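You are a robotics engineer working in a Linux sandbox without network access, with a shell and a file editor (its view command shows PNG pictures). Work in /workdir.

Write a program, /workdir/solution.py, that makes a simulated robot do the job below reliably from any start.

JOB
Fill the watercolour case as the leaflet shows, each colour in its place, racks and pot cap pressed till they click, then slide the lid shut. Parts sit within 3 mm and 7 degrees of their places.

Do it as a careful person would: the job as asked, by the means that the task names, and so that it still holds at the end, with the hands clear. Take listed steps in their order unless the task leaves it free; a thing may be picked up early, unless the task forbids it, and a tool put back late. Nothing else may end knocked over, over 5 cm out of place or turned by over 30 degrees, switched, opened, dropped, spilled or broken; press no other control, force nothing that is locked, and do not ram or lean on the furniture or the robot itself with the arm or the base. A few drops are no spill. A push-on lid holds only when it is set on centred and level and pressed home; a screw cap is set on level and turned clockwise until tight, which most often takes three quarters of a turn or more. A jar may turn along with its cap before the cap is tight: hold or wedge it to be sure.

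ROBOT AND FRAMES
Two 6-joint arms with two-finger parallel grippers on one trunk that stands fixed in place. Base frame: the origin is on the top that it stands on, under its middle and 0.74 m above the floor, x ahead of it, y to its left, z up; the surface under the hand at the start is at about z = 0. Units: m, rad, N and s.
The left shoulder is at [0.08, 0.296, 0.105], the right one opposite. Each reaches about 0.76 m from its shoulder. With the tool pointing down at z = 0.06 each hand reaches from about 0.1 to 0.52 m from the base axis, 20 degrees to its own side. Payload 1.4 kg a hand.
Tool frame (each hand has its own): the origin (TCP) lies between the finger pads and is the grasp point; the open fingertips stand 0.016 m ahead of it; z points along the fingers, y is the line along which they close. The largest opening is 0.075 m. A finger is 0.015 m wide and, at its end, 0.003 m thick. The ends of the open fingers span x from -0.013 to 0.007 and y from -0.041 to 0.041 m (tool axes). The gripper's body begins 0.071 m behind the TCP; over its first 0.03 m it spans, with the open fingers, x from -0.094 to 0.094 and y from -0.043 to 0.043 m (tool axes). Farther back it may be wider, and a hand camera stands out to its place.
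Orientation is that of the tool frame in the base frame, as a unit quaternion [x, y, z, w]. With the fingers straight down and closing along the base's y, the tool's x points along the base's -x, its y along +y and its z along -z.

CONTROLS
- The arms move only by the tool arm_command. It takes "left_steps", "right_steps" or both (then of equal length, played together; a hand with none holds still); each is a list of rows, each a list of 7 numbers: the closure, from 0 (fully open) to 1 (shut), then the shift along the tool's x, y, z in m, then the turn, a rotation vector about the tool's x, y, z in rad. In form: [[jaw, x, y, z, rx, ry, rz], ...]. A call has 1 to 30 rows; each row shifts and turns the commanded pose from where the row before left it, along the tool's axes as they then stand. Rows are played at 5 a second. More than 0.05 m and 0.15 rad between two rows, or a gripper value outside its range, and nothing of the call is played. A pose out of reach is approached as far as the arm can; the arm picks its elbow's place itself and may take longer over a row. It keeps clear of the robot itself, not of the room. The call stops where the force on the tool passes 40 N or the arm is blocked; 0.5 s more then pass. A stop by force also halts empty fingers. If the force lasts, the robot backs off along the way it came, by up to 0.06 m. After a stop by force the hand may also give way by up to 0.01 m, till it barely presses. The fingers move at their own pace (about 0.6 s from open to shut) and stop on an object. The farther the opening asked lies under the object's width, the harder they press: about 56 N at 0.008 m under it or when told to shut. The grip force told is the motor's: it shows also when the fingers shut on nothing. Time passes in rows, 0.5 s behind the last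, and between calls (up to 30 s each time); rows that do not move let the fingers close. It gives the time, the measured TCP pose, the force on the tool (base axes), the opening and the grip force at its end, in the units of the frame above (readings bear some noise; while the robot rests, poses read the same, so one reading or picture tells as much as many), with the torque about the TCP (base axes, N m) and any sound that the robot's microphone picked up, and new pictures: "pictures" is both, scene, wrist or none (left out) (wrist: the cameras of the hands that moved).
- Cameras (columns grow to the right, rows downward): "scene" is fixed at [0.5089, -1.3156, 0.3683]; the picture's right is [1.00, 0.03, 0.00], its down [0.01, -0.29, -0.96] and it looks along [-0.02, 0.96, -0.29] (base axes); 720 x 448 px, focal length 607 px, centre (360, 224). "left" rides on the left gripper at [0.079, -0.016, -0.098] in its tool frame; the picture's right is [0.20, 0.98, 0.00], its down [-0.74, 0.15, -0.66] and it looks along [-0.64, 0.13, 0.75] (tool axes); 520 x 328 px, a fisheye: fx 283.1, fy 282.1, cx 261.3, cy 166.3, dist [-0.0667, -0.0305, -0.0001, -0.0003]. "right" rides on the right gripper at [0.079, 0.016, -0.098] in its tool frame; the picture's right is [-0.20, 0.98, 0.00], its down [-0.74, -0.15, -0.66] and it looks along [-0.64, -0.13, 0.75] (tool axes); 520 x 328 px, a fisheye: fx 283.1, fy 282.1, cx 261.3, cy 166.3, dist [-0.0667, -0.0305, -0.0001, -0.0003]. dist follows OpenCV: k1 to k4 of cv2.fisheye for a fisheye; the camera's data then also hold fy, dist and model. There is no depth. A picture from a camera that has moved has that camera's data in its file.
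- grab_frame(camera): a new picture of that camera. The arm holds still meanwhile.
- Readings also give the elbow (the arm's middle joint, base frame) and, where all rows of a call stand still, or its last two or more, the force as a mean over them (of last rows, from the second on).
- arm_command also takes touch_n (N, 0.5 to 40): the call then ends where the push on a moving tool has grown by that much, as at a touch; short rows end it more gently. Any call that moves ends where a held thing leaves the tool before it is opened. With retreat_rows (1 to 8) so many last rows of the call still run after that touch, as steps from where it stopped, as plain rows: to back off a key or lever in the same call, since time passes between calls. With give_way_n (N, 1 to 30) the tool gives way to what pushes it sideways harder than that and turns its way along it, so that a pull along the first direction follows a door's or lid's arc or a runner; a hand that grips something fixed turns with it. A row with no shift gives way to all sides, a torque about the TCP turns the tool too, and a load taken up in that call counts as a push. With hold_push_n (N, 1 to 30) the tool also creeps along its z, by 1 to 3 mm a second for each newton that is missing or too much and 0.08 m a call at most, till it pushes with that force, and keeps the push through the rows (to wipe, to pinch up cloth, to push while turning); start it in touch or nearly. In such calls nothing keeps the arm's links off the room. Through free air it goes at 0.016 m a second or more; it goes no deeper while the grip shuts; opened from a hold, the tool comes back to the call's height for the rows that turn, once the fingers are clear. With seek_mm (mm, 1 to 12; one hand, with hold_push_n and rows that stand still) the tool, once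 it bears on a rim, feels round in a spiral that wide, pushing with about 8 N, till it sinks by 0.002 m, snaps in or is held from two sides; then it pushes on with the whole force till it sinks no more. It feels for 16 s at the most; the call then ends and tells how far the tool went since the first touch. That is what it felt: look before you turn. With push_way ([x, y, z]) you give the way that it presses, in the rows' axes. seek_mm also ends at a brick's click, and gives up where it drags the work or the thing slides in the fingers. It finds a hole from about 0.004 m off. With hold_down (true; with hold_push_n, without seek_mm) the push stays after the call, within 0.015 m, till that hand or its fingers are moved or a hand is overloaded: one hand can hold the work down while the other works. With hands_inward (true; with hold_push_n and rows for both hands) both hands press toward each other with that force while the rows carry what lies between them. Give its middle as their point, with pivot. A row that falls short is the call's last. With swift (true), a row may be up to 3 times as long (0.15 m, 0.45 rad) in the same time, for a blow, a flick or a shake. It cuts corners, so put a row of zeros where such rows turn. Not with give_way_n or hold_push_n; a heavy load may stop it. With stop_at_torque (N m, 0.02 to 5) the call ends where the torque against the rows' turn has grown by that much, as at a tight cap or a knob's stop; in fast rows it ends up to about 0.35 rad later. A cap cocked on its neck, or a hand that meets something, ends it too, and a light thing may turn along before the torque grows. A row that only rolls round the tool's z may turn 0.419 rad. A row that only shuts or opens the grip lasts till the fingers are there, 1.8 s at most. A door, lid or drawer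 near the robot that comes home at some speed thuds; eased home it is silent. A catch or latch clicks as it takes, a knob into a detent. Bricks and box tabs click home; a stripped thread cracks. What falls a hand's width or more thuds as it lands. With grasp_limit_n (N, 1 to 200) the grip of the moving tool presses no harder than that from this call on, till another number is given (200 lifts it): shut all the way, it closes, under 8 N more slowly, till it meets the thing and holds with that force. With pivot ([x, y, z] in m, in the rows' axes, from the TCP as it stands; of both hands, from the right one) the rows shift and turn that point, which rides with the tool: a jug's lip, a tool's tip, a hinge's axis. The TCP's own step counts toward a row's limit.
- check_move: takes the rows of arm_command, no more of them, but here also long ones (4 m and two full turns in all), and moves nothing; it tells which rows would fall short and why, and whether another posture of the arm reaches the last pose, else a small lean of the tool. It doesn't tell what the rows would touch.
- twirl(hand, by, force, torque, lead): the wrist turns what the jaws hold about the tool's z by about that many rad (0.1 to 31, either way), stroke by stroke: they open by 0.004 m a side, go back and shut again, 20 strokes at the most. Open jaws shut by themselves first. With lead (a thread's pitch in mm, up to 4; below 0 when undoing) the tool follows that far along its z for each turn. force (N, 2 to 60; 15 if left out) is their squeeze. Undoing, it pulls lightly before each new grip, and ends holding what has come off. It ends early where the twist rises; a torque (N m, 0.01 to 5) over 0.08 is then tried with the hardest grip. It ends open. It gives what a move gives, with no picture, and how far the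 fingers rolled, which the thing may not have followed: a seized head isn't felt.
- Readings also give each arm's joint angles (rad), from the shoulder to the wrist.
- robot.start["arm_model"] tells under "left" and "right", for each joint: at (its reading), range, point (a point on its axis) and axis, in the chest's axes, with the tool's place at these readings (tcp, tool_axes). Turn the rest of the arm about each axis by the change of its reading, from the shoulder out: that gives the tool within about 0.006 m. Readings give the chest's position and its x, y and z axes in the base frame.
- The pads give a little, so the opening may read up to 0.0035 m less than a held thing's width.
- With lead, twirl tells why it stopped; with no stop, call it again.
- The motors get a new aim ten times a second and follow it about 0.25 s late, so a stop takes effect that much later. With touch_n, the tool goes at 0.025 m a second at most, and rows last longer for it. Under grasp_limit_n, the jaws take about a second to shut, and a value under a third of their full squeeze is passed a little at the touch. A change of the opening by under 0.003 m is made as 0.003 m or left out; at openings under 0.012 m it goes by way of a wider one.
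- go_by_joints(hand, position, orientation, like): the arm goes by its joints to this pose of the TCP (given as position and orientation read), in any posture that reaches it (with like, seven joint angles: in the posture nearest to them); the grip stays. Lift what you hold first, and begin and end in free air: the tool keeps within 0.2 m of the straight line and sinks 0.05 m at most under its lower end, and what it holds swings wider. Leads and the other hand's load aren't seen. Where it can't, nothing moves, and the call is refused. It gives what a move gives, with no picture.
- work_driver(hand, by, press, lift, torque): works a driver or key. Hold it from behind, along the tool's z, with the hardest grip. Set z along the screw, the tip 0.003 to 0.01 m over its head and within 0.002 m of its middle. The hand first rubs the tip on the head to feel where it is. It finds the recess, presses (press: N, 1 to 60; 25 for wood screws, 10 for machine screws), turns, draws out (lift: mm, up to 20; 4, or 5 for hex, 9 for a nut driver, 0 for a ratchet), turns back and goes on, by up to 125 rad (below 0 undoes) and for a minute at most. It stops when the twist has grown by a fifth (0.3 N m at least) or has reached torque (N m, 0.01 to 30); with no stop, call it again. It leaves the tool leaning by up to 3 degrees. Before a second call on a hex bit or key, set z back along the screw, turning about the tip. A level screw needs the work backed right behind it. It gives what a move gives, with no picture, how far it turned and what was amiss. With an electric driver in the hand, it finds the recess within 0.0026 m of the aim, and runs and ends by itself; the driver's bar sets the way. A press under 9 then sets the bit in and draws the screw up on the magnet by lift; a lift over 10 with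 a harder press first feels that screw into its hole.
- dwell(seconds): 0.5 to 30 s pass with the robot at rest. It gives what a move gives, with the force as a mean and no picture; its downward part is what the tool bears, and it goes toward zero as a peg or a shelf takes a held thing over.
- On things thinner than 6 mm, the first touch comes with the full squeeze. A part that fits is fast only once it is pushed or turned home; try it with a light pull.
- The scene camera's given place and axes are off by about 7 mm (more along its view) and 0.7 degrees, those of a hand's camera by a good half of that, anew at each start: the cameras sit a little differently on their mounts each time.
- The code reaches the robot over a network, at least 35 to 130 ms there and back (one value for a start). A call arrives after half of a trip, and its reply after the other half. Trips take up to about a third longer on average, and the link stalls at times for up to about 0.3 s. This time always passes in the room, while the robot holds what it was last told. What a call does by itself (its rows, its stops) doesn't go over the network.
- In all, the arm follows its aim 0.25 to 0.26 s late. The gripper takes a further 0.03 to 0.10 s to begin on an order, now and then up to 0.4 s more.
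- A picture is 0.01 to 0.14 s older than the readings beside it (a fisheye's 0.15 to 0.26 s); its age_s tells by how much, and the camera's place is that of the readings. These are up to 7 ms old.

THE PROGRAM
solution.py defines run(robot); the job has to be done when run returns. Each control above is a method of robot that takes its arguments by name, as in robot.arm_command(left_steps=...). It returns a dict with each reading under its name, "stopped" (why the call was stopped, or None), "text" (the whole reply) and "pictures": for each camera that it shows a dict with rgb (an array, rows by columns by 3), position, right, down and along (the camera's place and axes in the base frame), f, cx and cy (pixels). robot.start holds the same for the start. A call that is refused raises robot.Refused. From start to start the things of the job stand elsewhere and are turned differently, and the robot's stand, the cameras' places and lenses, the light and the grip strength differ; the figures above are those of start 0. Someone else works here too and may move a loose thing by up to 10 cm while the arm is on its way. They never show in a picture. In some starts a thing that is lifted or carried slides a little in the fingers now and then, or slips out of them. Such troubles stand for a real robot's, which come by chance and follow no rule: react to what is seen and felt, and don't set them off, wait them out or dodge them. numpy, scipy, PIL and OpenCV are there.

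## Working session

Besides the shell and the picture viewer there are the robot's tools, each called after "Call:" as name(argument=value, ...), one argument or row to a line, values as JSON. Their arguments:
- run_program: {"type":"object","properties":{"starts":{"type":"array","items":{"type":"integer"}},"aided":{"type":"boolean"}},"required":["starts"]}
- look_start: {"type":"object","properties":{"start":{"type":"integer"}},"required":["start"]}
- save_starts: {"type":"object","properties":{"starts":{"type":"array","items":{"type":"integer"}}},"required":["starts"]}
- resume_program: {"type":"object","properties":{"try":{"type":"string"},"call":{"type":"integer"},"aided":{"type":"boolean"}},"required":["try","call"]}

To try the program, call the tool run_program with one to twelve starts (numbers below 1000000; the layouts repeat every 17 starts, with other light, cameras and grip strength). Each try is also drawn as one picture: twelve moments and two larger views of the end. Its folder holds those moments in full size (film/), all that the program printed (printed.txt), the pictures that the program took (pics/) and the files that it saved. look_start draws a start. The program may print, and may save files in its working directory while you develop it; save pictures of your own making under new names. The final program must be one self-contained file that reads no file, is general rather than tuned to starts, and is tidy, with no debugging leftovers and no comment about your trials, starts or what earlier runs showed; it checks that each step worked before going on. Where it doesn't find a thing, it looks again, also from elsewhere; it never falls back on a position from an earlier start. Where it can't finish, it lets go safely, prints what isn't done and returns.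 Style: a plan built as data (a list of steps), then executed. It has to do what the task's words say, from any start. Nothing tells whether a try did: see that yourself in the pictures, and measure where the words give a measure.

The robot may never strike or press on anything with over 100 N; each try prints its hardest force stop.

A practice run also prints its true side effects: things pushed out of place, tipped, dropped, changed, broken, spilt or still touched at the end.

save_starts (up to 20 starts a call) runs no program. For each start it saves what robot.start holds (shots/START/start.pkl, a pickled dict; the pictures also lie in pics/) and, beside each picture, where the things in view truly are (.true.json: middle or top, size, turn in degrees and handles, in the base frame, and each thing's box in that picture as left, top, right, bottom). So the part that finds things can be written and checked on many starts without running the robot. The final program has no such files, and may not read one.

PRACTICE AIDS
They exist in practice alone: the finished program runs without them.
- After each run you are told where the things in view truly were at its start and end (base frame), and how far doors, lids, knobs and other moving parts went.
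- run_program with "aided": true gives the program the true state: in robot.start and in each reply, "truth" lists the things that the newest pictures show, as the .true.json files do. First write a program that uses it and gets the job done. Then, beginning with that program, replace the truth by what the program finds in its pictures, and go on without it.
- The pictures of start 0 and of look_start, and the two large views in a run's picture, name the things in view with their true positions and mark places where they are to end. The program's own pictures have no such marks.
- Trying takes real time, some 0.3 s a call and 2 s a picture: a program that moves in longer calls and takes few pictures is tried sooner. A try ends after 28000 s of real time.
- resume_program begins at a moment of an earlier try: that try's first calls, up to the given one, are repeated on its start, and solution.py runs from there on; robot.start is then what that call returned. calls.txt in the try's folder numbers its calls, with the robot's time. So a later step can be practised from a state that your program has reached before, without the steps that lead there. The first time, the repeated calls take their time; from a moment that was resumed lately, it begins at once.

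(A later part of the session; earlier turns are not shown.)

View /workdir/pics/a.png

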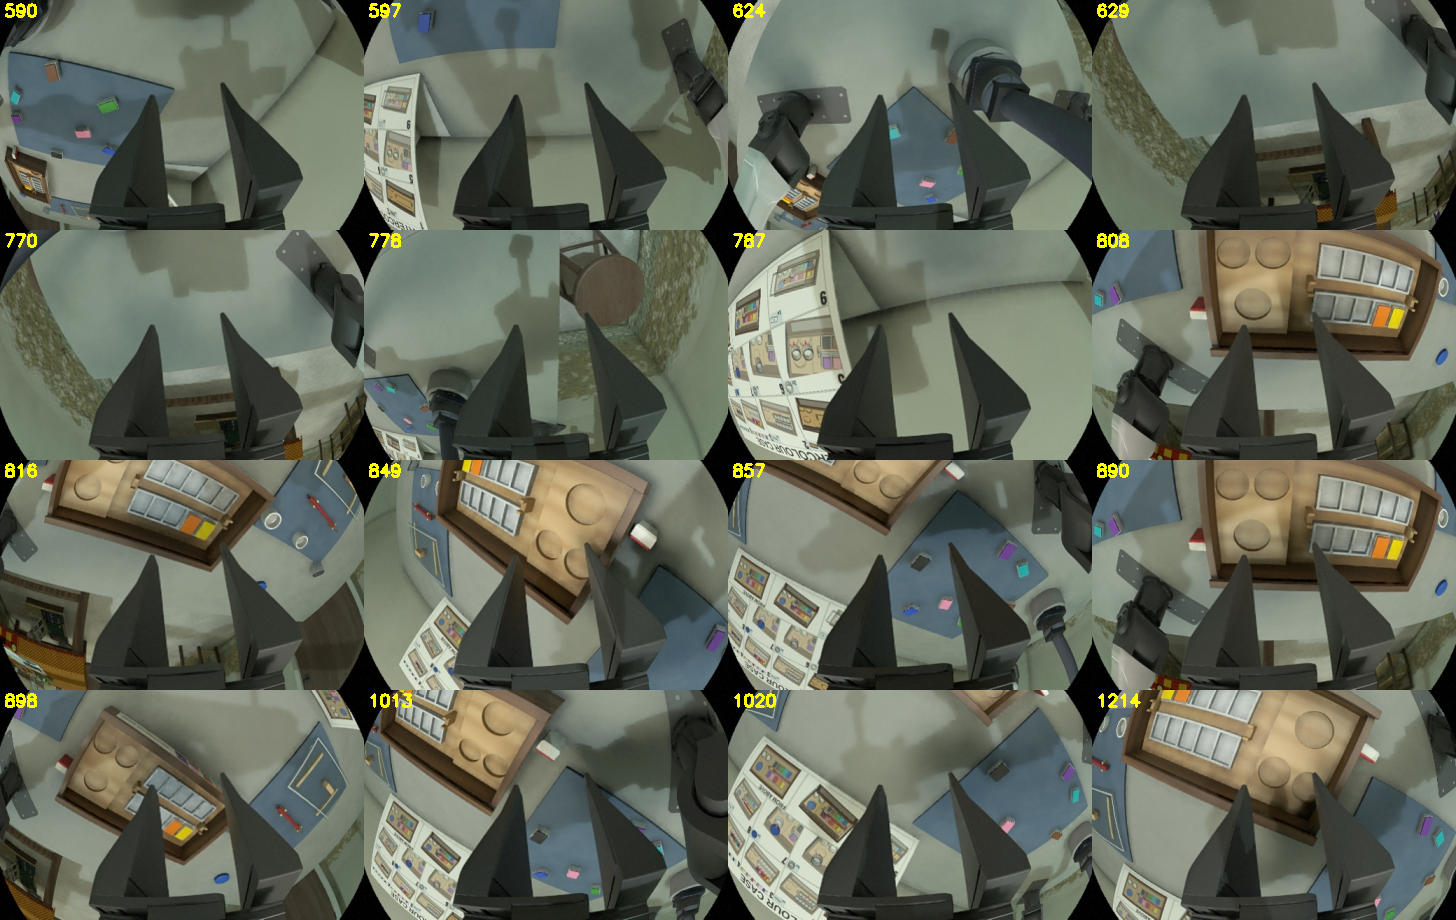

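```bash
cd /workdir && cat vw.py dl.py ev.sh x22.t pv.py; ls runs | grep -E "^0(7[6-9]|8[0-7])" | tr '\n' ' '; ls runs/079_start230 | tr '\n' ' '; grep -h "SITS pan" runs/079_start23[0-3]/notes.txt | head -30; nproc
```

```text
# vw.py RUN [-s scale] [-c cols] [-z half] [-n] calls... : logged views with overlays -> pics/a.png
from dbg import *
KN={k.name:k for k in KINDS}
def rundir(r): return r if '/' in str(r) else sorted(glob.glob('/workdir/runs/%s*'%r))[0]
def views_of(r):
    L=pickle.load(open(rundir(r)+'/log.pkl','rb'));out={}
    for e in L['views']:
        v=View(dict(rgb=e['rgb'] if e['rgb'].ndim==3 else cv2.imdecode(e['rgb'],1),f=e['focal'][0],fy=e['focal'][1],cx=e['centre'][0],cy=e['centre'][1],dist=e['dist'],position=e['T'][:3,3],right=e['T'][:3,0],down=e['T'][:3,1],along=e['T'][:3,2]))
        v.balance(e['gain']);v.blocked=np.unpackbits(e['blocked'])[:v.blocked.size].reshape(v.blocked.shape)>0;v.tool,v.gap,v.e=e['tool'],e['gap'],e;out[e['call']]=v
    return out,L['log']
def crop(im,v,p,half,sc):
    u,r=(v.project(p)*sc).astype(int);h=int(half*sc);u=np.clip(u,h,im.shape[1]-h);r=np.clip(r,min(h,im.shape[0]//2),im.shape[0]-min(h,im.shape[0]//2))
    return im[max(r-h,0):r+h,u-h:u+h]
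if __name__=='__main__':
    import argparse
    ap=argparse.ArgumentParser();ap.add_argument('run');ap.add_argument('calls',nargs='*',type=int);ap.add_argument('-s',type=float,default=1);ap.add_argument('-c',type=int,default=2);ap.add_argument('-z',type=int,default=0);ap.add_argument('-n',action='store_true')
    a=ap.parse_intermixed_args();V,_=views_of(a.run);ims=[]
    for c in a.calls or V:
        v=V[c];im=canvas(v,a.s,.8)
        if not a.n:
            for k,T,col in v.e['parts']:
                if k!=v.e['held'] or norm(T[:3,3]-(v.tool@v.e['hold'])[:3,3])>.2: overlay(im,v,KN[k].wire,T,a.s)
            if v.e['held']: overlay(im,v,KN[v.e['held']].wire,v.tool@v.e['hold'],a.s,(255,0,255))
            overlay(im,v,case_wire,v.e['case'],a.s,(0,255,255))
        if a.z: im=crop(im,v,apply(v.tool,(0,0,.016)),a.z,a.s).copy()
        cv2.putText(im,str(c),(4,16),0,.55,(0,255,255),2);ims.append(im)
    sheet(ims,a.c)
# load a checkpoint offline
from vw import *
import lib,types
def loadck(run,name):
    class U(pickle.Unpickler):
        def persistent_load(s,n): return None if n=='SPY' else getattr(lib,n)
    w=U(open(rundir(run)+'/ck_%s.pkl'%name,'rb')).load()[1]
    if w.room and not hasattr(w.room,'carried'): w.room.carried=[Part(k,np.eye(4)) for k in KINDS]
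    for a in w.arms:
        if not hasattr(a,'nominal_root'): a.nominal_root=a.root
    return w
def mm(x): return '[%.1f %.1f %.1f | %.1f %.1f %.1f]'%(*(x[:3]/MM),*(x[3:]/DEG))
lib.note=lambda *a:print(*[mm(x) if isinstance(x,np.ndarray) and x.shape==(6,) else x for x in a])
#!/bin/bash
# ev.sh RUN from to : the notes that matter
awk -v a=$2 -v b=$3 '$1>=a && $1<=b' /workdir/runs/$1/notes.txt | grep -v "relocate\|find_box\| case [01]\|miss\|settle\|EXC $\|  >>\| touch \| put \[\| feel:\|mouth\| ways \| sweeps\| open N\| down \[" | sed 's/np.float64//g; s/ None//g; s/\x27//g' | cut -c1-${W:-135}
Arm.pops = Worker.pops = 0
RESUME = ('@R', '@C')
def experiment(w):
    global QUIET
    QUIET = True
    for s in PLAN[@E:]: w.done[s.name] = None
    w.misfits.clear()
    if RESUME[1][0] == 't': w.recover(False)
    global TRIES
    TRIES = 4
    left = work(w)
    print("LEFT", [s.name for s in left][:2], "real %.0f" % (_time.time() - T0))
from dl import *
import json
from PIL import Image
np.set_printoptions(precision=1,suppress=True,linewidth=200)
def pic(run,n):
    p=glob.glob(rundir(run)+'/pics/%03d_*.png'%n)[0]
    v=View(dict(json.load(open(p[:-3]+'json')),rgb=np.array(Image.open(p).convert('RGB')))); v.balance(grey_gain(v.rgb,~v.blocked)); v.name=p.split('_')[-1][:-4]
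    v.tool=v.T@inv(MOUNTS[v.name]); return v
_w=loadck('079_start239','s0'); MOUNTS={a.name:a.nominal_mount for a in _w.arms}
076_start224 076_start225 076_start226 076_start227 077_start224 078_start224 079_start228 079_start229 079_start230 079_start231 079_start232 079_start233 079_start234 079_start235 079_start236 079_start237 079_start238 079_start239 080_start239 081_start240 081_start241 081_start242 081_start243 081_start244 081_start245 081_start246 081_start247 081_start248 081_start249 081_start250 081_start251 082_start230 083_start252 083_start253 083_start254 083_start255 083_start256 083_start257 083_start258 083_start259 083_start260 083_start261 085_start239 085_start260 086_start260 087_start230 calls.txt ck_s0.pkl ck_s1.pkl ck_s10.pkl ck_s11.pkl ck_s12.pkl ck_s13.pkl ck_s14.pkl ck_s15.pkl ck_s16.pkl ck_s17.pkl ck_s18.pkl ck_s19.pkl ck_s2.pkl ck_s20.pkl ck_s21.pkl ck_s22.pkl ck_s23.pkl ck_s24.pkl ck_s3.pkl ck_s4.pkl ck_s5.pkl ck_s6.pkl ck_s7.pkl ck_s8.pkl ck_s9.pkl ck_t0.pkl ck_t1.pkl film film.png log.pkl notes.txt pics printed.txt solution.py 194 SITS pan [0.82, 0.8] [-0.   0.7  0.5] None
218 SITS pan [0.85, 0.86] [-0.4  0.1  1. ] None
242 SITS pan [0.83, 0.78] [ 0.1 -0.1  1.7] None
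267 SITS pan [0.79, 0.42] [ 0.6 -0.1  1.1] None
291 SITS pan [0.78, 0.46] [ 0.3 -0.8  1.3] None
317 SITS pan [0.76, 0.88] [-0.1 -0.7  0.1] None
346 SITS pan [0.82, 0.86] [-0.3  0.1  0.6] None
389 SITS pan [0.82, 0.53] [-0.3  0.2  0.4] None
442 SITS pan [0.8, 0.34] [-1.5 -1.7  5.8] None
445 SITS pan [0.8, 0.34, 0.74] [-0.6 -0.4  2. ] None
469 SITS pan [0.67, 0.31] [ 1.   1.3 -1.4] None
165 SITS pan [0.81, 0.85] [ 0.4 -0.6  0.4] None
189 SITS pan [0.86, 0.8] [ 0.1  0.4 -0.3] None
216 SITS pan [0.79, 0.79] [ 0.3 -0.2  1.1] None
240 SITS pan [0.81, 0.57] [ 0.1  1.  -0.8] None
265 SITS pan [0.75, 0.79] [-0.1  0.3  1.3] None
290 SITS pan [0.87, 0.86] [ 0.8 -0.3  0.6] None
323 SITS pan [0.83, 0.7] [0.4 0.1 0.7] None
419 SITS pan [0.8, 0.86] [ 0.1 -0.4  1.7] None
453 SITS pan [0.77, 0.7] [0.1 0.2 1.6] None
530 SITS pan [0.6, 0.5] [0.6 0.1 2.7] None
205 SITS pan [0.8, 0.73] [-0.   0.4  1.8] None
252 SITS pan [0.87, 0.77] [-0.  -0.2  1.7] None
276 SITS pan [0.85, 0.73] [ 0.5 -0.1  1.6] None
304 SITS pan [0.75, 0.3] [ 0.3 -0.4  1.7] None
328 SITS pan [0.76, 0.45] [ 0.3 -0.2  1.7] None
354 SITS pan [0.83, 0.69] [ 0.3 -0.5  1.4] None
386 SITS pan [0.82, 0.72] [-0.1  0.1  1.3] None
413 SITS pan [0.78, 0.6] [-0.2 -0.3  1.2] None
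437 SITS pan [0.76, 0.31] [ 1.9  0.7 -1.7] None
2
```

```bash
cd /workdir && sed -n 1,400p src/i_find.py
```

```text
# ---------------------------------------------------------------- finding the parts

VIEW_NOISE = np.diag([0.001, 0.001, 0.0004, 0.004, 0.004, 0.01]) ** 2
PLAN_HEIGHTS = MM * np.array([11, 15.5, 22, 30])


def top_tone(view, kind, T):
    """The tone of the middle of a part's upper face, on the scale of the ground round it; None if hidden."""
    top = np.abs(T[2, :3]) > 0.7
    spots = np.c_[(*combinations(*([np.sign(T[2, k])] if top[k] else np.linspace(-0.55, 0.55, 5) for k in range(3))),)]
    middle = kind.middle - (0.02, 0, 0) * np.array(kind is BRUSH_KIND)
    face = view.project(apply(T, middle + spots * kind.half))
    ground = view.project(apply(T, middle) * (1, 1, 0) + ring(38, 0, ANY)[:, :3])
    face, ground = (sample(view.tone, pixels)[view.sees(pixels)] for pixels in (face, ground))
    return TABLE_TONE * np.median(face, 0) / np.median(ground.max(1)) if len(face) > 8 < len(ground) else None


def depth_noise(view, kind, T):
    """One picture tells a small part's distance only roughly."""
    ray = np.r_[unit(apply(T, kind.middle) - view.eye), 0, 0, 0]
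    return np.outer(ray, ray) * (0.00003 / kind.half.max()) ** 2


def examine(kind, T, views, spread, wire=None, noise=VIEW_NOISE, **options):
    """A part as fitted near T in several views, scored by how well they bear it out."""
    doubt, scores, weights, tones = np.diag(np.square(spread)), [], [], []
    for view in views:
        error = noise + depth_noise(view, kind, T) * (wire is not None)
        found = fit(view, wire or kind.wire, T, doubt + error, (9, 6, 4, 2.5), paint_at(view, kind, T), **options)
        share = found.count / len((wire or kind.wire)(apply(inv(T), view.eye), T[2, :3]))
        if share < 0.3:
            continue
        scores.append(found.score)
        weights.append(share ** 2 * (0.05 + worth(view, apply(T, kind.middle))))
        tones.append(top_tone(view, kind, found.T))
        if found.score > 0.3:
            T = nudge(T, doubt @ np.linalg.solve(doubt + error, between(T, found.T)))
            doubt = np.linalg.inv(np.linalg.inv(doubt) + np.linalg.solve(np.eye(6) + found.info @ error, found.info))
    tones = [tone for tone in tones if tone is not None]
    return Part(kind, T, np.dot(scores, weights) / (sum(weights) + 0.02), np.median(tones, 0) if tones else None)


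def best_views(views, kind, T, count=3):
    corners = apply(T, np.vstack([kind.corners[:8], kind.middle]))
    worths = [worth(view, corners).mean() * view.sees(view.project(corners)).mean() ** 2 for view in views]
    return [views[k] for k in np.argsort(worths)[::-1][:count] if worths[k] > 0.15 * max(worths)]


def resting_part(room, kind, T, views):
    """The part that lies at about the level pose T, flat or leaning on an edge."""
    guesses = [room.settled(kind, T, grow) for grow in (0.002, -0.002)]
    views, parts = best_views(views, kind, guesses[0]), []
    for guess in guesses[:1 + (norm(between(*guesses)[3:]) > 0.05)]:
        spread = (0.003, 0.003, 0.0003, 0.008, 0.008, min(0.1, 0.003 / kind.half.max()))
        if kind is LID_KIND or norm(between(T, guess)[3:]) > 0.03:
            spread = np.maximum(spread, (0, 0, 0.0015, 0.04, 0.04, 0))
        parts.append(examine(kind, guess, views, spread))
    return parts[-1] if parts[-1].score > parts[0].score + 0.04 else parts[0]


def propped_parts(room, kind, T, views):
    """The parts that may lie at about the level pose T with one side up on another part."""
    T = room.settled(kind, T)
    middle, views, guesses = apply(T, kind.middle), best_views(views, kind, T), []
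    for side in np.vstack([sign * (T[:3, :3] * kind.half).T[np.abs(T[2, :3]) < 0.7] for sign in (1, -1)]):
        lean = min(0.006 / norm(side), 0.4)
        guesses.append(pose(middle + lean * norm(side) * UP) @ rot(lean * np.cross(unit(side), UP)) @ pose(-middle) @ T)
    parts = [examine(kind, guess, views, (0.004, 0.004, 0.002, 0.08, 0.08, 0.08)) for guess in guesses]
    return [replace(part, score=part.score - 0.07) for part in parts]


def merit(room, part):
    """A part's score, less for a wrong colour, as of a pan whose paint another one has."""
    if part.kind is LID_KIND:
        return part.score
    if part.tone is None:
        return part.score - 0.15
    strange = unlike(part.tone, TOP_TONES[part.kind.name])
    if part.kind is PAN_KIND and part.T[2, 2] > 0.7:
        part.paints = [part.tone]
        strange = match_paints(room.parts + [part])[1] - match_paints(room.parts)[1]
    return part.score - 0.02 * max(0, strange - 4)


def candidates(room, views, kind, rest, plan_at):
    """Level poses at which a part may lie one way up, the likeliest first."""
    if kind is BRUSH_KIND:
        return [T @ rot_z(end) @ shift(-MM * (BRUSH_BUTT + BRUSH_NECK) / 2) @ rest
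                for T in red_streaks(views, room.bench) for end in HALF_TURN]
    wire = kind.wire(apply(inv(rest), 9 * UP), rest[2, :3])
    wire = np.c_[apply(rest, wire[:, :3]), wire[:, 3:6] @ rest[:3, :3].T]
    plan = plan_at(PLAN_HEIGHTS[np.abs(PLAN_HEIGHTS - np.median(wire[:, 2]) - MM * kind.propped).argmin()])
    standing = abs(rest[2, 2]) > 0.9
    places = plan.blue_spots() if kind is CAP_KIND and standing else []
    places += plan.peaks(wire, 0 if kind.round and standing else np.pi)
    return [level(T) @ rot_z(end) @ rest for T in places for end in HALF_TURN[:2 - standing]]


def parts_in_case(room, kind, rest, views, plans, leaning):
    """The parts that may have fallen into the case and lie there about one way up, or lean far over from that."""
    leans = rot(apply(rot_z(np.arange(6) * np.pi / 3), np.array([0.6, 0, 0]))) if leaning else [np.eye(4)]
    guesses = []
    for floor, plan_at in plans.items() if views else ():
        places = [T for T in candidates(room, views, kind, rest, plan_at) if room.case.covers(Part(kind, T)) and room.vacant(Part(kind, T))]
        for T in places[:2 if leaning else 5]:
            middle = apply(T, kind.middle)
            guesses += [pose(middle + floor * UP) @ lean @ pose(-middle) @ T for lean in leans]
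    parts = [examine(kind, T, views, (0.003, 0.003, 0.004, 0.25, 0.25, 0.15), hidden=room.behind_walls) for T in guesses]
    return list(filter(room.bears, parts))


def find_parts(room, views, points, case_views=(), hints=(), least=0.45):
    """Add to the room's parts those missing ones that the views show among the points, or in the case.

    The hints are parts that fewer views have shown; they still count for something, since glare may hide a part.
    """
    hulls = [apply(room.case.T, CASE_KIND.corners), apply(room.leaflet, MM * leaflet_corners())]
    views = [view.without(hulls) for view in views]

    def plans(views, ground, points):
        return cache(lambda height: Mosaic(views, ground, points[:, :2].min(0), points[:, :2].max(0), height))

    def belief(part):
        """A part's merit, less if it lies in an unlikely way or place, or where a close look has found none."""
        ups = np.abs(part.T[2, :3]) > 0.7
        unlikely = 0 if part.T[2, 2] > 0.7 or part.kind is BRUSH_KIND else 0.08 if ups[0] or part.kind.round else 0.15
        if room.case.covers(part) and not any(other.kind is part.kind and other.seat is None for other in room.carried):
            unlikely += 0.2
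        misses = sum(kind is part.kind and norm(place - part.middle) < 0.012 for kind, place in room.phantoms)
        return merit(room, part) - unlikely - 0.07 * min(misses, 2)

    def rank(part):
        return belief(part) - 0.12 * room.case.covers(part)     # the case is full of edges that deceive

    plan_at = plans(views, room.ground, points)
    floors = {z: plans(case_views, lambda points, soft, z=z: z + 0 * points[..., 0], hulls[0])
              for z in MM * np.array([FLOOR + 1, 21, 28, 36])}
    for kinds in LOOK_ALIKES:
        found = [replace(hint, score=hint.score - 0.1) for hint in hints if hint.kind in kinds and not room.case.covers(hint)]
        for way_up, leaning in [(k, False) for k in range(len(kinds[0].rests))] + [(0, True)]:
            for kind in filter(room.missing, kinds):
                rest, outside, inside = kind.rests[way_up], views, case_views
                if way_up:      # a part that has fallen over looks like any white corner
                    white = [apply(part.T, bar) for part in room.parts for bar in WHITE_BARS.get(part.kind, ())]
                    outside, inside = ([view.without(white) for view in some] for some in (views, case_views))
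                if not leaning:
                    places = [T for T in candidates(room, views, kind, rest, plan_at) if room.vacant(Part(kind, T))]
                    count = 90 if kind.round and way_up and room.mishaps else 2 * room.missing(kind) + 8
                    found += [resting_part(room, kind, T, outside) for T in places[:count]]
                elif room.mishaps and kind in (RACK_KIND, LID_KIND):
                    level_ones = [part for part in found if part.kind is kind and room.vacant(part) and not room.case.covers(part)]
                    for part in sorted(level_ones, key=rank)[-4:]:
                        found += propped_parts(room, kind, levelled(part.T), outside)
                found += parts_in_case(room, kind, rest, inside, floors, leaning)
            for part in sorted(found, key=rank, reverse=True):
                if room.missing(part.kind) and (belief(part) > least if leaning else rank(part) > 0.56) and room.vacant(part):
                    room.parts.append(replace(part, score=belief(part)))
    room.name_paints()
```

```bash
cd /workdir && ./build.sh dev.py x20.py && cp final_solution.py solution.py && cat > t193.py <<'E'
from dl import *
import re,sys
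lib.note=lambda *a:None
out=[]
for s in sys.argv[1:]:
    run='079_start'+s
    V,_=views_of(run); calls=sorted(V)
    notes=open(rundir(run)+'/notes.txt').read()
    sits=[int(m) for m in re.findall(r'^(\d+) SITS pan',notes,re.M)]
    for ck,n in (('s10',5),('s15',10)):
        try: w=loadck(run,ck)
        except Exception: continue
        c=int(re.search(r'^(\d+) STEP .* %s \d+s'%ck,notes,re.M).group(1))
        last=[k for k in sits if k<=c][-1]
        vs=[V[k] for k in calls if k<=last][-2:]
        al=w.aligned(vs)
        row=[]
        for name,p in w.done.items():
            if p is not None and p.kind is lib.PAN_KIND:
                sc,off=w.seen_off(p.kind,p.seat,al)
                ok=sc>.4 and norm(off[:2])<.002 and off[2]<.0032
                row.append('%s%.2f/%.1f/%.1f'%('' if ok else '*',sc,norm(off[:2])/MM,off[2]/MM))
        print(s,ck,' '.join(row),flush=True)
E
(timeout 200 python3 t193.py 228 229 230 231 232 233 > o1.txt 2>&1 &) ; timeout 200 python3 t193.py 234 235 236 237 238 239; sleep 2; cat o1.txt
```

```text
Traceback (most recent call last):
  File "/workdir/t193.py", line 20, in <module>
    sc,off=w.seen_off(p.kind,p.seat,al)
           ~~~~~~~~~~^^^^^^^^^^^^^^^^^^
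  File "/workdir/lib.py", line 3009, in seen_off
    note("SITS", kind.name, np.round(scores, 2).tolist(), off / MM, truth(kind.name, apply(seat, kind.middle) / MM))
                                                                    ^^^^^
NameError: name 'truth' is not definedTraceback (most recent call last):
  File "/workdir/t193.py", line 20, in <module>
    sc,off=w.seen_off(p.kind,p.seat,al)
           ~~~~~~~~~~^^^^^^^^^^^^^^^^^^
  File "/workdir/lib.py", line 3009, in seen_off
    note("SITS", kind.name, np.round(scores, 2).tolist(), off / MM, truth(kind.name, apply(seat, kind.middle) / MM))
                                                                    ^^^^^
NameError: name 'truth' is not defined
```

```bash
cd /workdir && sed -i 's/^lib.note=lambda \*a:None/lib.note=lib.truth=lambda *a:None/' t193.py && (timeout 200 python3 t193.py 228 229 230 231 232 233 > o1.txt 2>&1 &) ; timeout 200 python3 t193.py 234 235 236 237 238 239; sleep 2; cat o1.txt
```

```text
234 s10 0.62/0.5/0.3 0.54/0.3/1.5 0.57/0.3/-1.5 0.46/0.2/1.7 0.65/0.2/2.0
234 s15 0.66/1.3/1.2 0.75/0.7/0.9 0.68/0.6/1.1 *0.38/1.1/-3.8 0.66/0.4/0.7 0.82/0.1/0.6 0.74/0.8/0.6 0.57/0.7/0.4 0.52/0.5/0.1 *0.45/1.2/4.0
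235 s10 *0.00/0.0/0.0 *0.00/0.0/0.0 0.84/0.4/1.5 0.52/0.4/1.2 0.64/0.8/1.7
235 s15 *0.00/0.0/0.0 *0.00/0.0/0.0 0.87/0.3/1.0 0.62/0.2/1.8 0.75/0.7/0.8 *0.00/0.0/0.0 0.84/0.4/-0.2 0.70/0.6/1.2 0.52/0.6/1.1 0.52/0.6/-0.5
236 s10 *0.00/0.0/0.0 0.82/0.4/1.5 0.85/0.4/2.3 0.58/0.5/1.2 0.59/0.4/0.7
236 s15 0.71/1.0/2.1 0.78/0.1/0.2 0.69/0.3/0.5 0.51/0.4/0.9 0.63/0.7/0.8 0.63/0.4/1.3 0.67/0.4/1.0 0.67/0.7/0.4 0.54/0.5/0.9 0.51/0.9/2.6
237 s10 *0.00/0.0/0.0 0.86/0.3/0.8 0.85/0.5/1.9 *0.56/1.3/4.3 0.70/0.4/2.0
237 s15 0.60/0.3/0.5 0.45/1.4/-1.8 0.89/0.7/1.1 *0.56/2.6/6.5 0.78/0.4/1.4 *0.00/0.0/0.0 0.79/0.1/-0.1 0.82/0.8/1.5 0.65/0.5/2.0 0.56/0.4/1.3
238 s10 0.74/0.5/0.8 0.74/0.4/0.7 0.76/0.5/1.0 0.57/0.6/1.8 0.77/0.4/1.4
238 s15 0.75/0.5/1.5 0.81/0.5/0.2 0.58/0.4/0.4 0.64/0.2/1.2 0.72/0.4/1.3 0.79/0.6/1.7 0.79/0.9/0.5 0.76/0.4/1.2 0.66/0.6/1.1 0.59/0.4/1.0
239 s10 0.70/0.4/0.3 0.65/0.2/0.4 0.83/0.7/1.3 0.48/0.5/0.6 0.67/0.5/1.1
239 s15 0.63/0.2/0.6 0.64/0.3/0.8 0.85/0.9/1.6 0.55/0.8/0.7 0.80/0.5/0.1 0.91/0.5/1.3 0.75/0.4/0.4 0.70/0.1/1.5 0.59/0.5/1.5 0.46/1.4/-0.7
228 s10 0.67/0.3/1.3 0.69/0.4/0.7 0.69/0.3/0.9 0.54/0.8/-2.2 0.61/0.5/0.8
228 s15 0.76/0.8/1.9 0.75/0.7/1.8 0.78/0.6/1.5 0.46/0.3/-4.0 0.69/0.6/0.8 *0.00/0.0/0.0 0.75/0.6/1.1 0.65/0.4/1.4 0.53/0.6/1.9 *0.52/0.4/4.0
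229 s10 0.77/0.4/2.3 0.75/0.3/2.3 0.77/0.4/1.8 0.54/0.3/2.1 0.68/0.4/1.6
229 s15 0.74/0.5/1.3 0.85/0.7/1.1 0.78/0.2/1.3 0.45/0.9/-3.0 0.86/0.4/1.1 0.86/0.5/1.0 0.75/0.3/0.9 0.73/0.4/1.0 0.49/0.1/1.1 *0.43/1.6/6.3
230 s10 0.87/0.4/0.5 0.91/0.4/1.5 0.86/0.3/1.8 0.63/0.9/1.0 0.63/0.8/1.2
230 s15 0.82/0.7/0.9 0.79/0.2/1.8 0.85/0.3/1.4 0.68/0.6/0.5 0.76/0.7/0.8 0.87/0.8/1.1 0.86/0.3/1.2 0.90/0.3/1.2 0.57/0.4/1.5 0.49/1.6/-1.4
231 s10 0.74/0.6/1.9 0.81/0.6/1.0 0.79/0.4/1.2 0.63/1.0/1.9 0.76/0.3/1.2
231 s15 0.89/0.7/2.1 0.82/0.7/-0.3 0.80/0.7/0.1 0.59/0.9/1.9 0.64/0.4/1.2 0.83/0.8/1.4 0.75/0.8/0.6 0.74/0.6/0.7 0.54/0.3/0.7 0.55/0.6/2.3
232 s10 0.69/0.2/1.9 0.80/0.5/1.7 0.71/0.4/1.4 0.47/0.5/1.3 0.61/0.3/1.8
232 s15 0.79/0.3/0.7 0.73/0.1/0.9 0.85/0.2/1.6 0.57/1.0/2.0 0.80/0.2/2.0 0.73/0.8/2.2 0.76/0.9/1.8 0.73/0.5/1.2 *0.50/2.0/-1.3 0.46/0.9/2.3
233 s10 0.74/0.5/1.8 0.77/0.4/1.4 0.80/0.3/0.9 0.57/0.2/0.5 0.78/0.2/2.1
233 s15 0.72/0.5/0.9 0.83/0.3/1.3 0.74/0.2/-0.0 0.51/0.6/1.3 0.77/0.2/-0.3 0.85/0.5/-0.7 0.78/0.1/-0.2 0.74/1.2/-1.1 0.53/0.1/0.2 0.44/0.1/1.1
```

```bash
cd /workdir && python3 sh.py 088_start266 550 900 8 0.42 3; ls shots | head -50 | tr '\n' ' '; ls runs/088_start266/pics | grep -v png | head -3; sed -n 260,272p src/k_handler.py
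```

```text
[550, 563, 572, 581, 591, 602, 616, 628, 641, 652, 662, 677, 689, 702, 714, 726, 741, 751, 766, 776, 794, 807, 819, 828, 840, 849, 858, 867, 876, 890]
0 1 10 11 12 13 14 15 16 2 212 213 214 215 216 217 218 219 220 221 222 223 260 3 4 5 6 7 8 9 000_left.json
000_right.json
000_scene.json
    def spot_case(self, view, reach=0.01):
        """The case's pose as a picture has it, if that is within reach of the last one."""
        room = self.room
        racks = [part for part in room.parts if part.kind is RACK_KIND and part.seat is not None]
        view = view.without([apply(part.T, part.kind.corners) for part in room.parts
                             if part not in racks and (part.kind is not LID_KIND or part.seat is not None)])

        def wire(eye, up):
            tops = np.vstack([RACK_TOP[:0]] + [RACK_TOP + np.r_[rack.seat[:3, 3], 0, 0, 0, 0] for rack in racks])
            return np.vstack([case_wire(eye), tops[~behind(tops[:, :3], eye, CASE_WALLS)]])

        fits = [fit(view, wire, T, CASE_DOUBT, (6, 4, 2.5))
                for T in (room.case.T, sweep(view, wire, room.case.T, reach, 300 * reach, 0.1))]
```

View /workdir/pics/a.png

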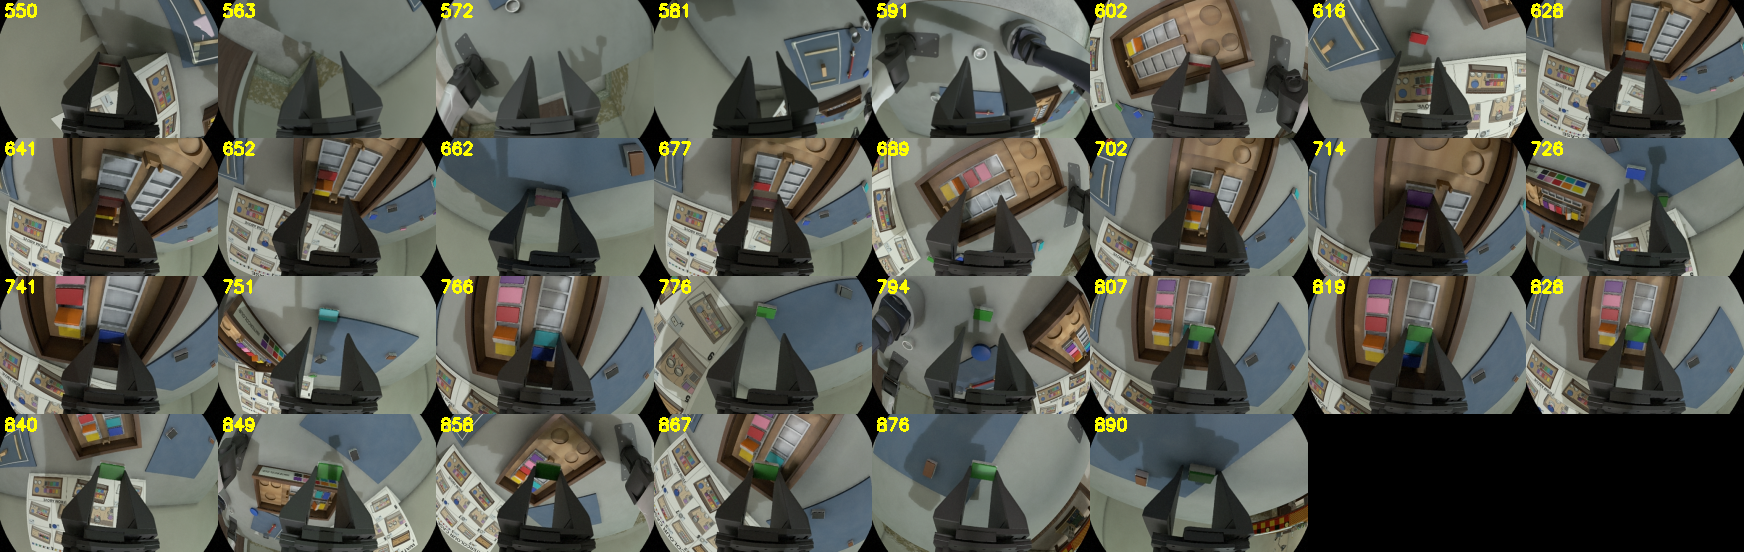

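```bash
cd /workdir && cat > t194.py <<'E'
from pv import *
import lib
lib.note=lib.truth=lambda *a:None
t=json.load(open(glob.glob('shots/11/pics/*scene.true.json')[0]))
t=t if isinstance(t,list) else list(t.values())[0]
c=[x for x in t if x['name']=='watercolour case'][0]; print(c)
w=loadck('079_start230','s15'); room=w.room
C=flat(*c['centre'][:2],c['yaw']*DEG)
pans=[(n,p) for n,p in w.done.items() if p is not None and p.kind is lib.PAN_KIND][:5]
def prep(n):
    v=pic('088_start266',n)
    best=None
    for C0 in (C,C@rot_z(np.pi)):
        for z in (-.012,0,.012):
            T=sweep(v,case_wire,shift(z=z)@C0,.05,10,.1)
            for _ in range(2):
                f=fit(v,case_wire,T,(.01,.01,.01,.06,.06,.06),(14,10,6,4,2.5)); T=f.T
            if best is None or f.score>best.score: best=f
    v.T=C@inv(best.T)@v.T; print(n,'%.2f'%best.score,end='; ')
    return v
room.put_case(C)
for ns in ((655,658),(686,689),(718,721),(745,748),(686,689,721,748),(599,602,605)):
    vs=[prep(n) for n in ns]; row=[]
    for n,p in pans:
        sc,off=w.seen_off(p.kind,p.seat,vs)
        row.append('%s %.2f/%.1f/%.1f'%(n[:3],sc,norm(off[:2])/MM,off[2]/MM))
    print('\n  ',' '.join(row))
E
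timeout 200 python3 t194.py; python3 cr.py 088_start266 3 1.1 602 689 721 741 748 766
```

```text
Traceback (most recent call last):
  File "/workdir/t194.py", line 6, in <module>
    c=[x for x in t if x['name']=='watercolour case'][0]; print(c)
                  ^
TypeError: 'float' object is not iterable
```

View /workdir/pics/a.png

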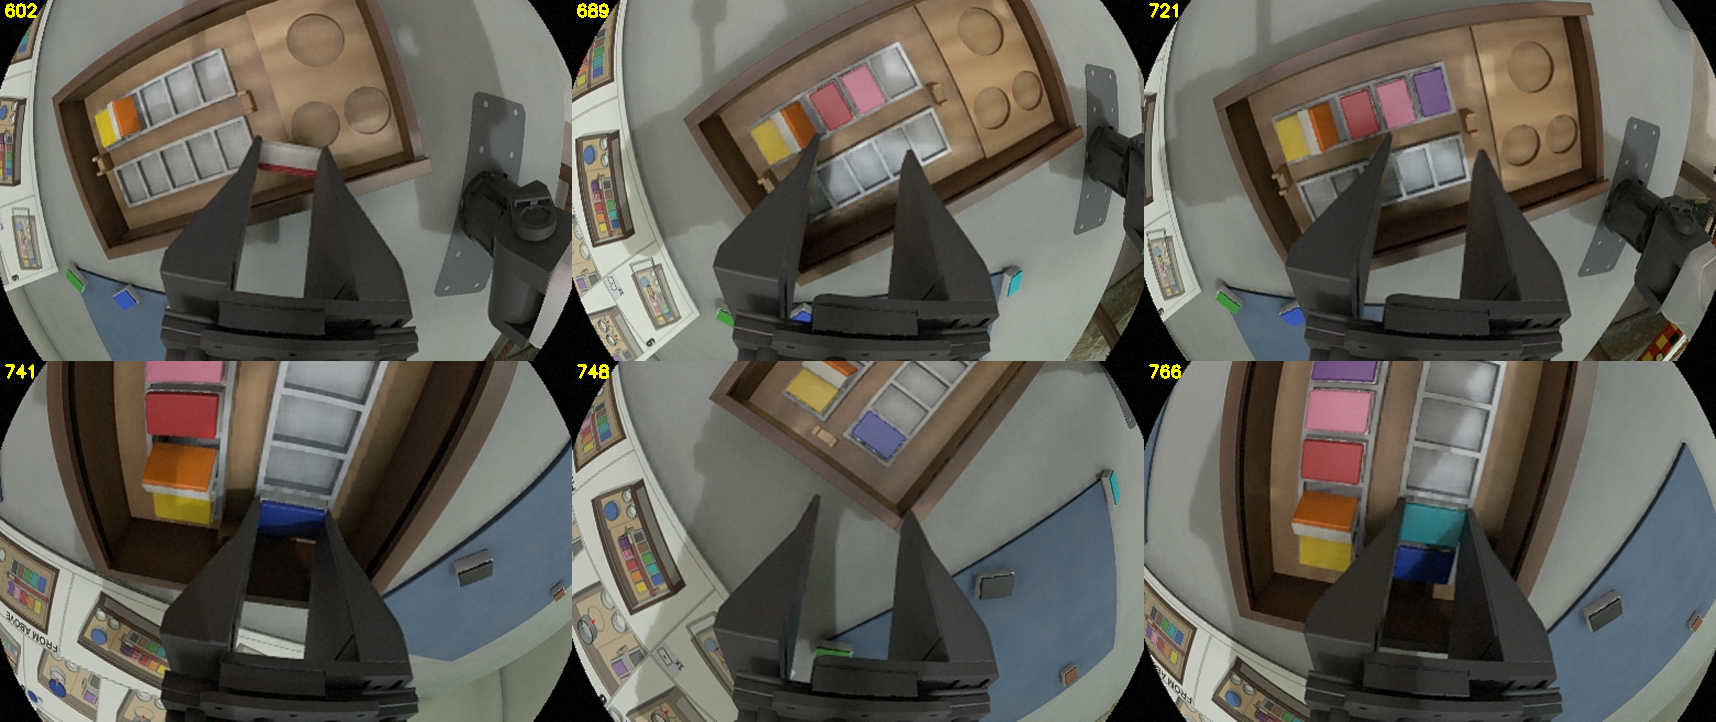

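```bash
cd /workdir && head -c 400 shots/11/pics/*scene.true.json; echo; sed -i "s/^t=t if isinstance(t,list).*/t=[v for v in t.values() if isinstance(v,list) and v and isinstance(v[0],dict)][0]/" t194.py && timeout 200 python3 t194.py
```

```text
{"time_s": 0.0, "things": [{"name": "watercolour case", "centre": [0.297, 0.238, 0.026], "size": [0.256, 0.15, 0.051], "yaw": -159.0, "tilt": 0, "foot_top_z": [0.0, 0.051], "box": [410, 215, 497, 274]}, {"name": "paint pan", "centre": [0.238, 0.6, 0.013], "size": [0.02, 0.03, 0.014], "yaw": 21.0, "tilt": 0, "foot_top_z": [0.006, 0.02], "box": [385, 355, 404, 378]}, {"name": "paint pan", "centre": 
```

```bash
cd /workdir && timeout 200 python3 t194.py 2>&1 | tail -20; echo rc $?; cat t194.py | head -8
```

```text
rc 0
from pv import *
import lib
lib.note=lib.truth=lambda *a:None
t=json.load(open(glob.glob('shots/11/pics/*scene.true.json')[0]))
t=[v for v in t.values() if isinstance(v,list) and v and isinstance(v[0],dict)][0]
c=[x for x in t if x['name']=='watercolour case'][0]; print(c)
w=loadck('079_start230','s15'); room=w.room
C=flat(*c['centre'][:2],c['yaw']*DEG)
```

```bash
cd /workdir; grep -n "^def sweep" -A22 src/b_vision.py; grep -n "^def relocate" -A22 src/*.py
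```

```text
src/h_survey.py:99:def relocate(room, thing, views):
src/h_survey.py-100-    """The pose of the case or of a board that may have been moved."""
src/h_survey.py-101-    kind = thing.kind
src/h_survey.py-102-    T = find_box(views, room.bench, kind, thing.T, *(0.2, 90) if kind is CASE_KIND else (0.1, 25))
src/h_survey.py-103-    if T is None:
src/h_survey.py-104-        raise Trouble(f"the {kind.name} was not found")
src/h_survey.py-105-    for wire, doubt, reaches in ((kind.outline, 0.01, (24, 14, 8, 5)), (kind.wire, 0.003, (6, 4, 2.5))):
src/h_survey.py-106-        for view in showing(views, T[:3, 3])[:4][::-1]:
src/h_survey.py-107-            found = fit(view, wire, T, (doubt, doubt, 0.002, 0.01, 0.01, 6 * doubt), reaches)
src/h_survey.py-108-            note("relocate %.2f n %d" % (found.score, found.count), between(T, found.T))
src/h_survey.py-109-            if found.score > 0.4 and abs(found.T[2, 3]) < 0.01:
src/h_survey.py-110-                T = level(found.T)
src/h_survey.py-111-        if kind is CASE_KIND and wire is kind.outline:
src/h_survey.py-112-            T = open_end(T, views)
src/h_survey.py-113-    return T
```

```bash
cd /workdir && python3 - <<'E'
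s=open('t194.py').read()
a=s.index('    for C0 in'); b=s.index("    v.T=C@inv")
s=s[:a]+'''    for d in ((0,0),(.012,0),(-.012,0),(0,.012),(0,-.012)):
        T=shift(*d)@C
        for wire,r in ((CASE_KIND.outline,(30,20,12,8,5)),(case_wire,(8,6,4,2.5))):
            f=fit(v,wire,T,(.01,.01,.01,.06,.06,.06),r); T=f.T
        if best is None or f.score>best.score: best=f
'''+s[b:]
open('t194.py','w').write(s)
E
timeout 40 python3 -u t194.py 2>&1 | tail -20
```

```text
{'name': 'watercolour case', 'centre': [0.297, 0.238, 0.026], 'size': [0.256, 0.15, 0.051], 'yaw': -159.0, 'tilt': 0, 'foot_top_z': [0.0, 0.051], 'box': [410, 215, 497, 274]}
655 0.75; 658 0.00; 
   yel 0.73/0.4/0.6 ora 0.47/1.8/-1.7 red 0.71/0.2/0.1 pin 0.46/3.7/-2.2 pur 0.48/1.7/2.8
686 0.70; 689 0.73; 
   yel 0.65/1.2/7.8 ora 0.48/1.1/-0.3 red 0.77/0.2/0.7 pin 0.52/0.6/1.4 pur 0.47/3.1/-1.9
718 0.60; 721 0.69; 
   yel 0.55/1.2/6.6 ora 0.50/2.1/0.8 red 0.78/0.4/0.8 pin 0.58/0.6/0.1 pur 0.82/0.8/0.6
745 0.73; 748 0.78; 
   yel 0.60/0.8/6.2 ora 0.60/3.2/8.6 red 0.81/0.3/0.8 pin 0.00/0.0/0.0 pur 0.00/0.0/0.0
686 0.70; 689 0.73; 721 0.69; 748 0.78; 
   yel 0.64/0.6/7.0 ora 0.51/2.6/1.8 red 0.78/0.3/0.7 pin 0.52/0.4/0.8 pur 0.59/1.4/-4.0
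599 0.74; 602 0.76; 605 0.72; 
   yel 0.56/1.7/3.8 ora 0.54/0.7/1.7 red 0.42/2.3/-0.7 pin 0.39/3.2/-2.5 pur 0.48/3.9/-5.5
```

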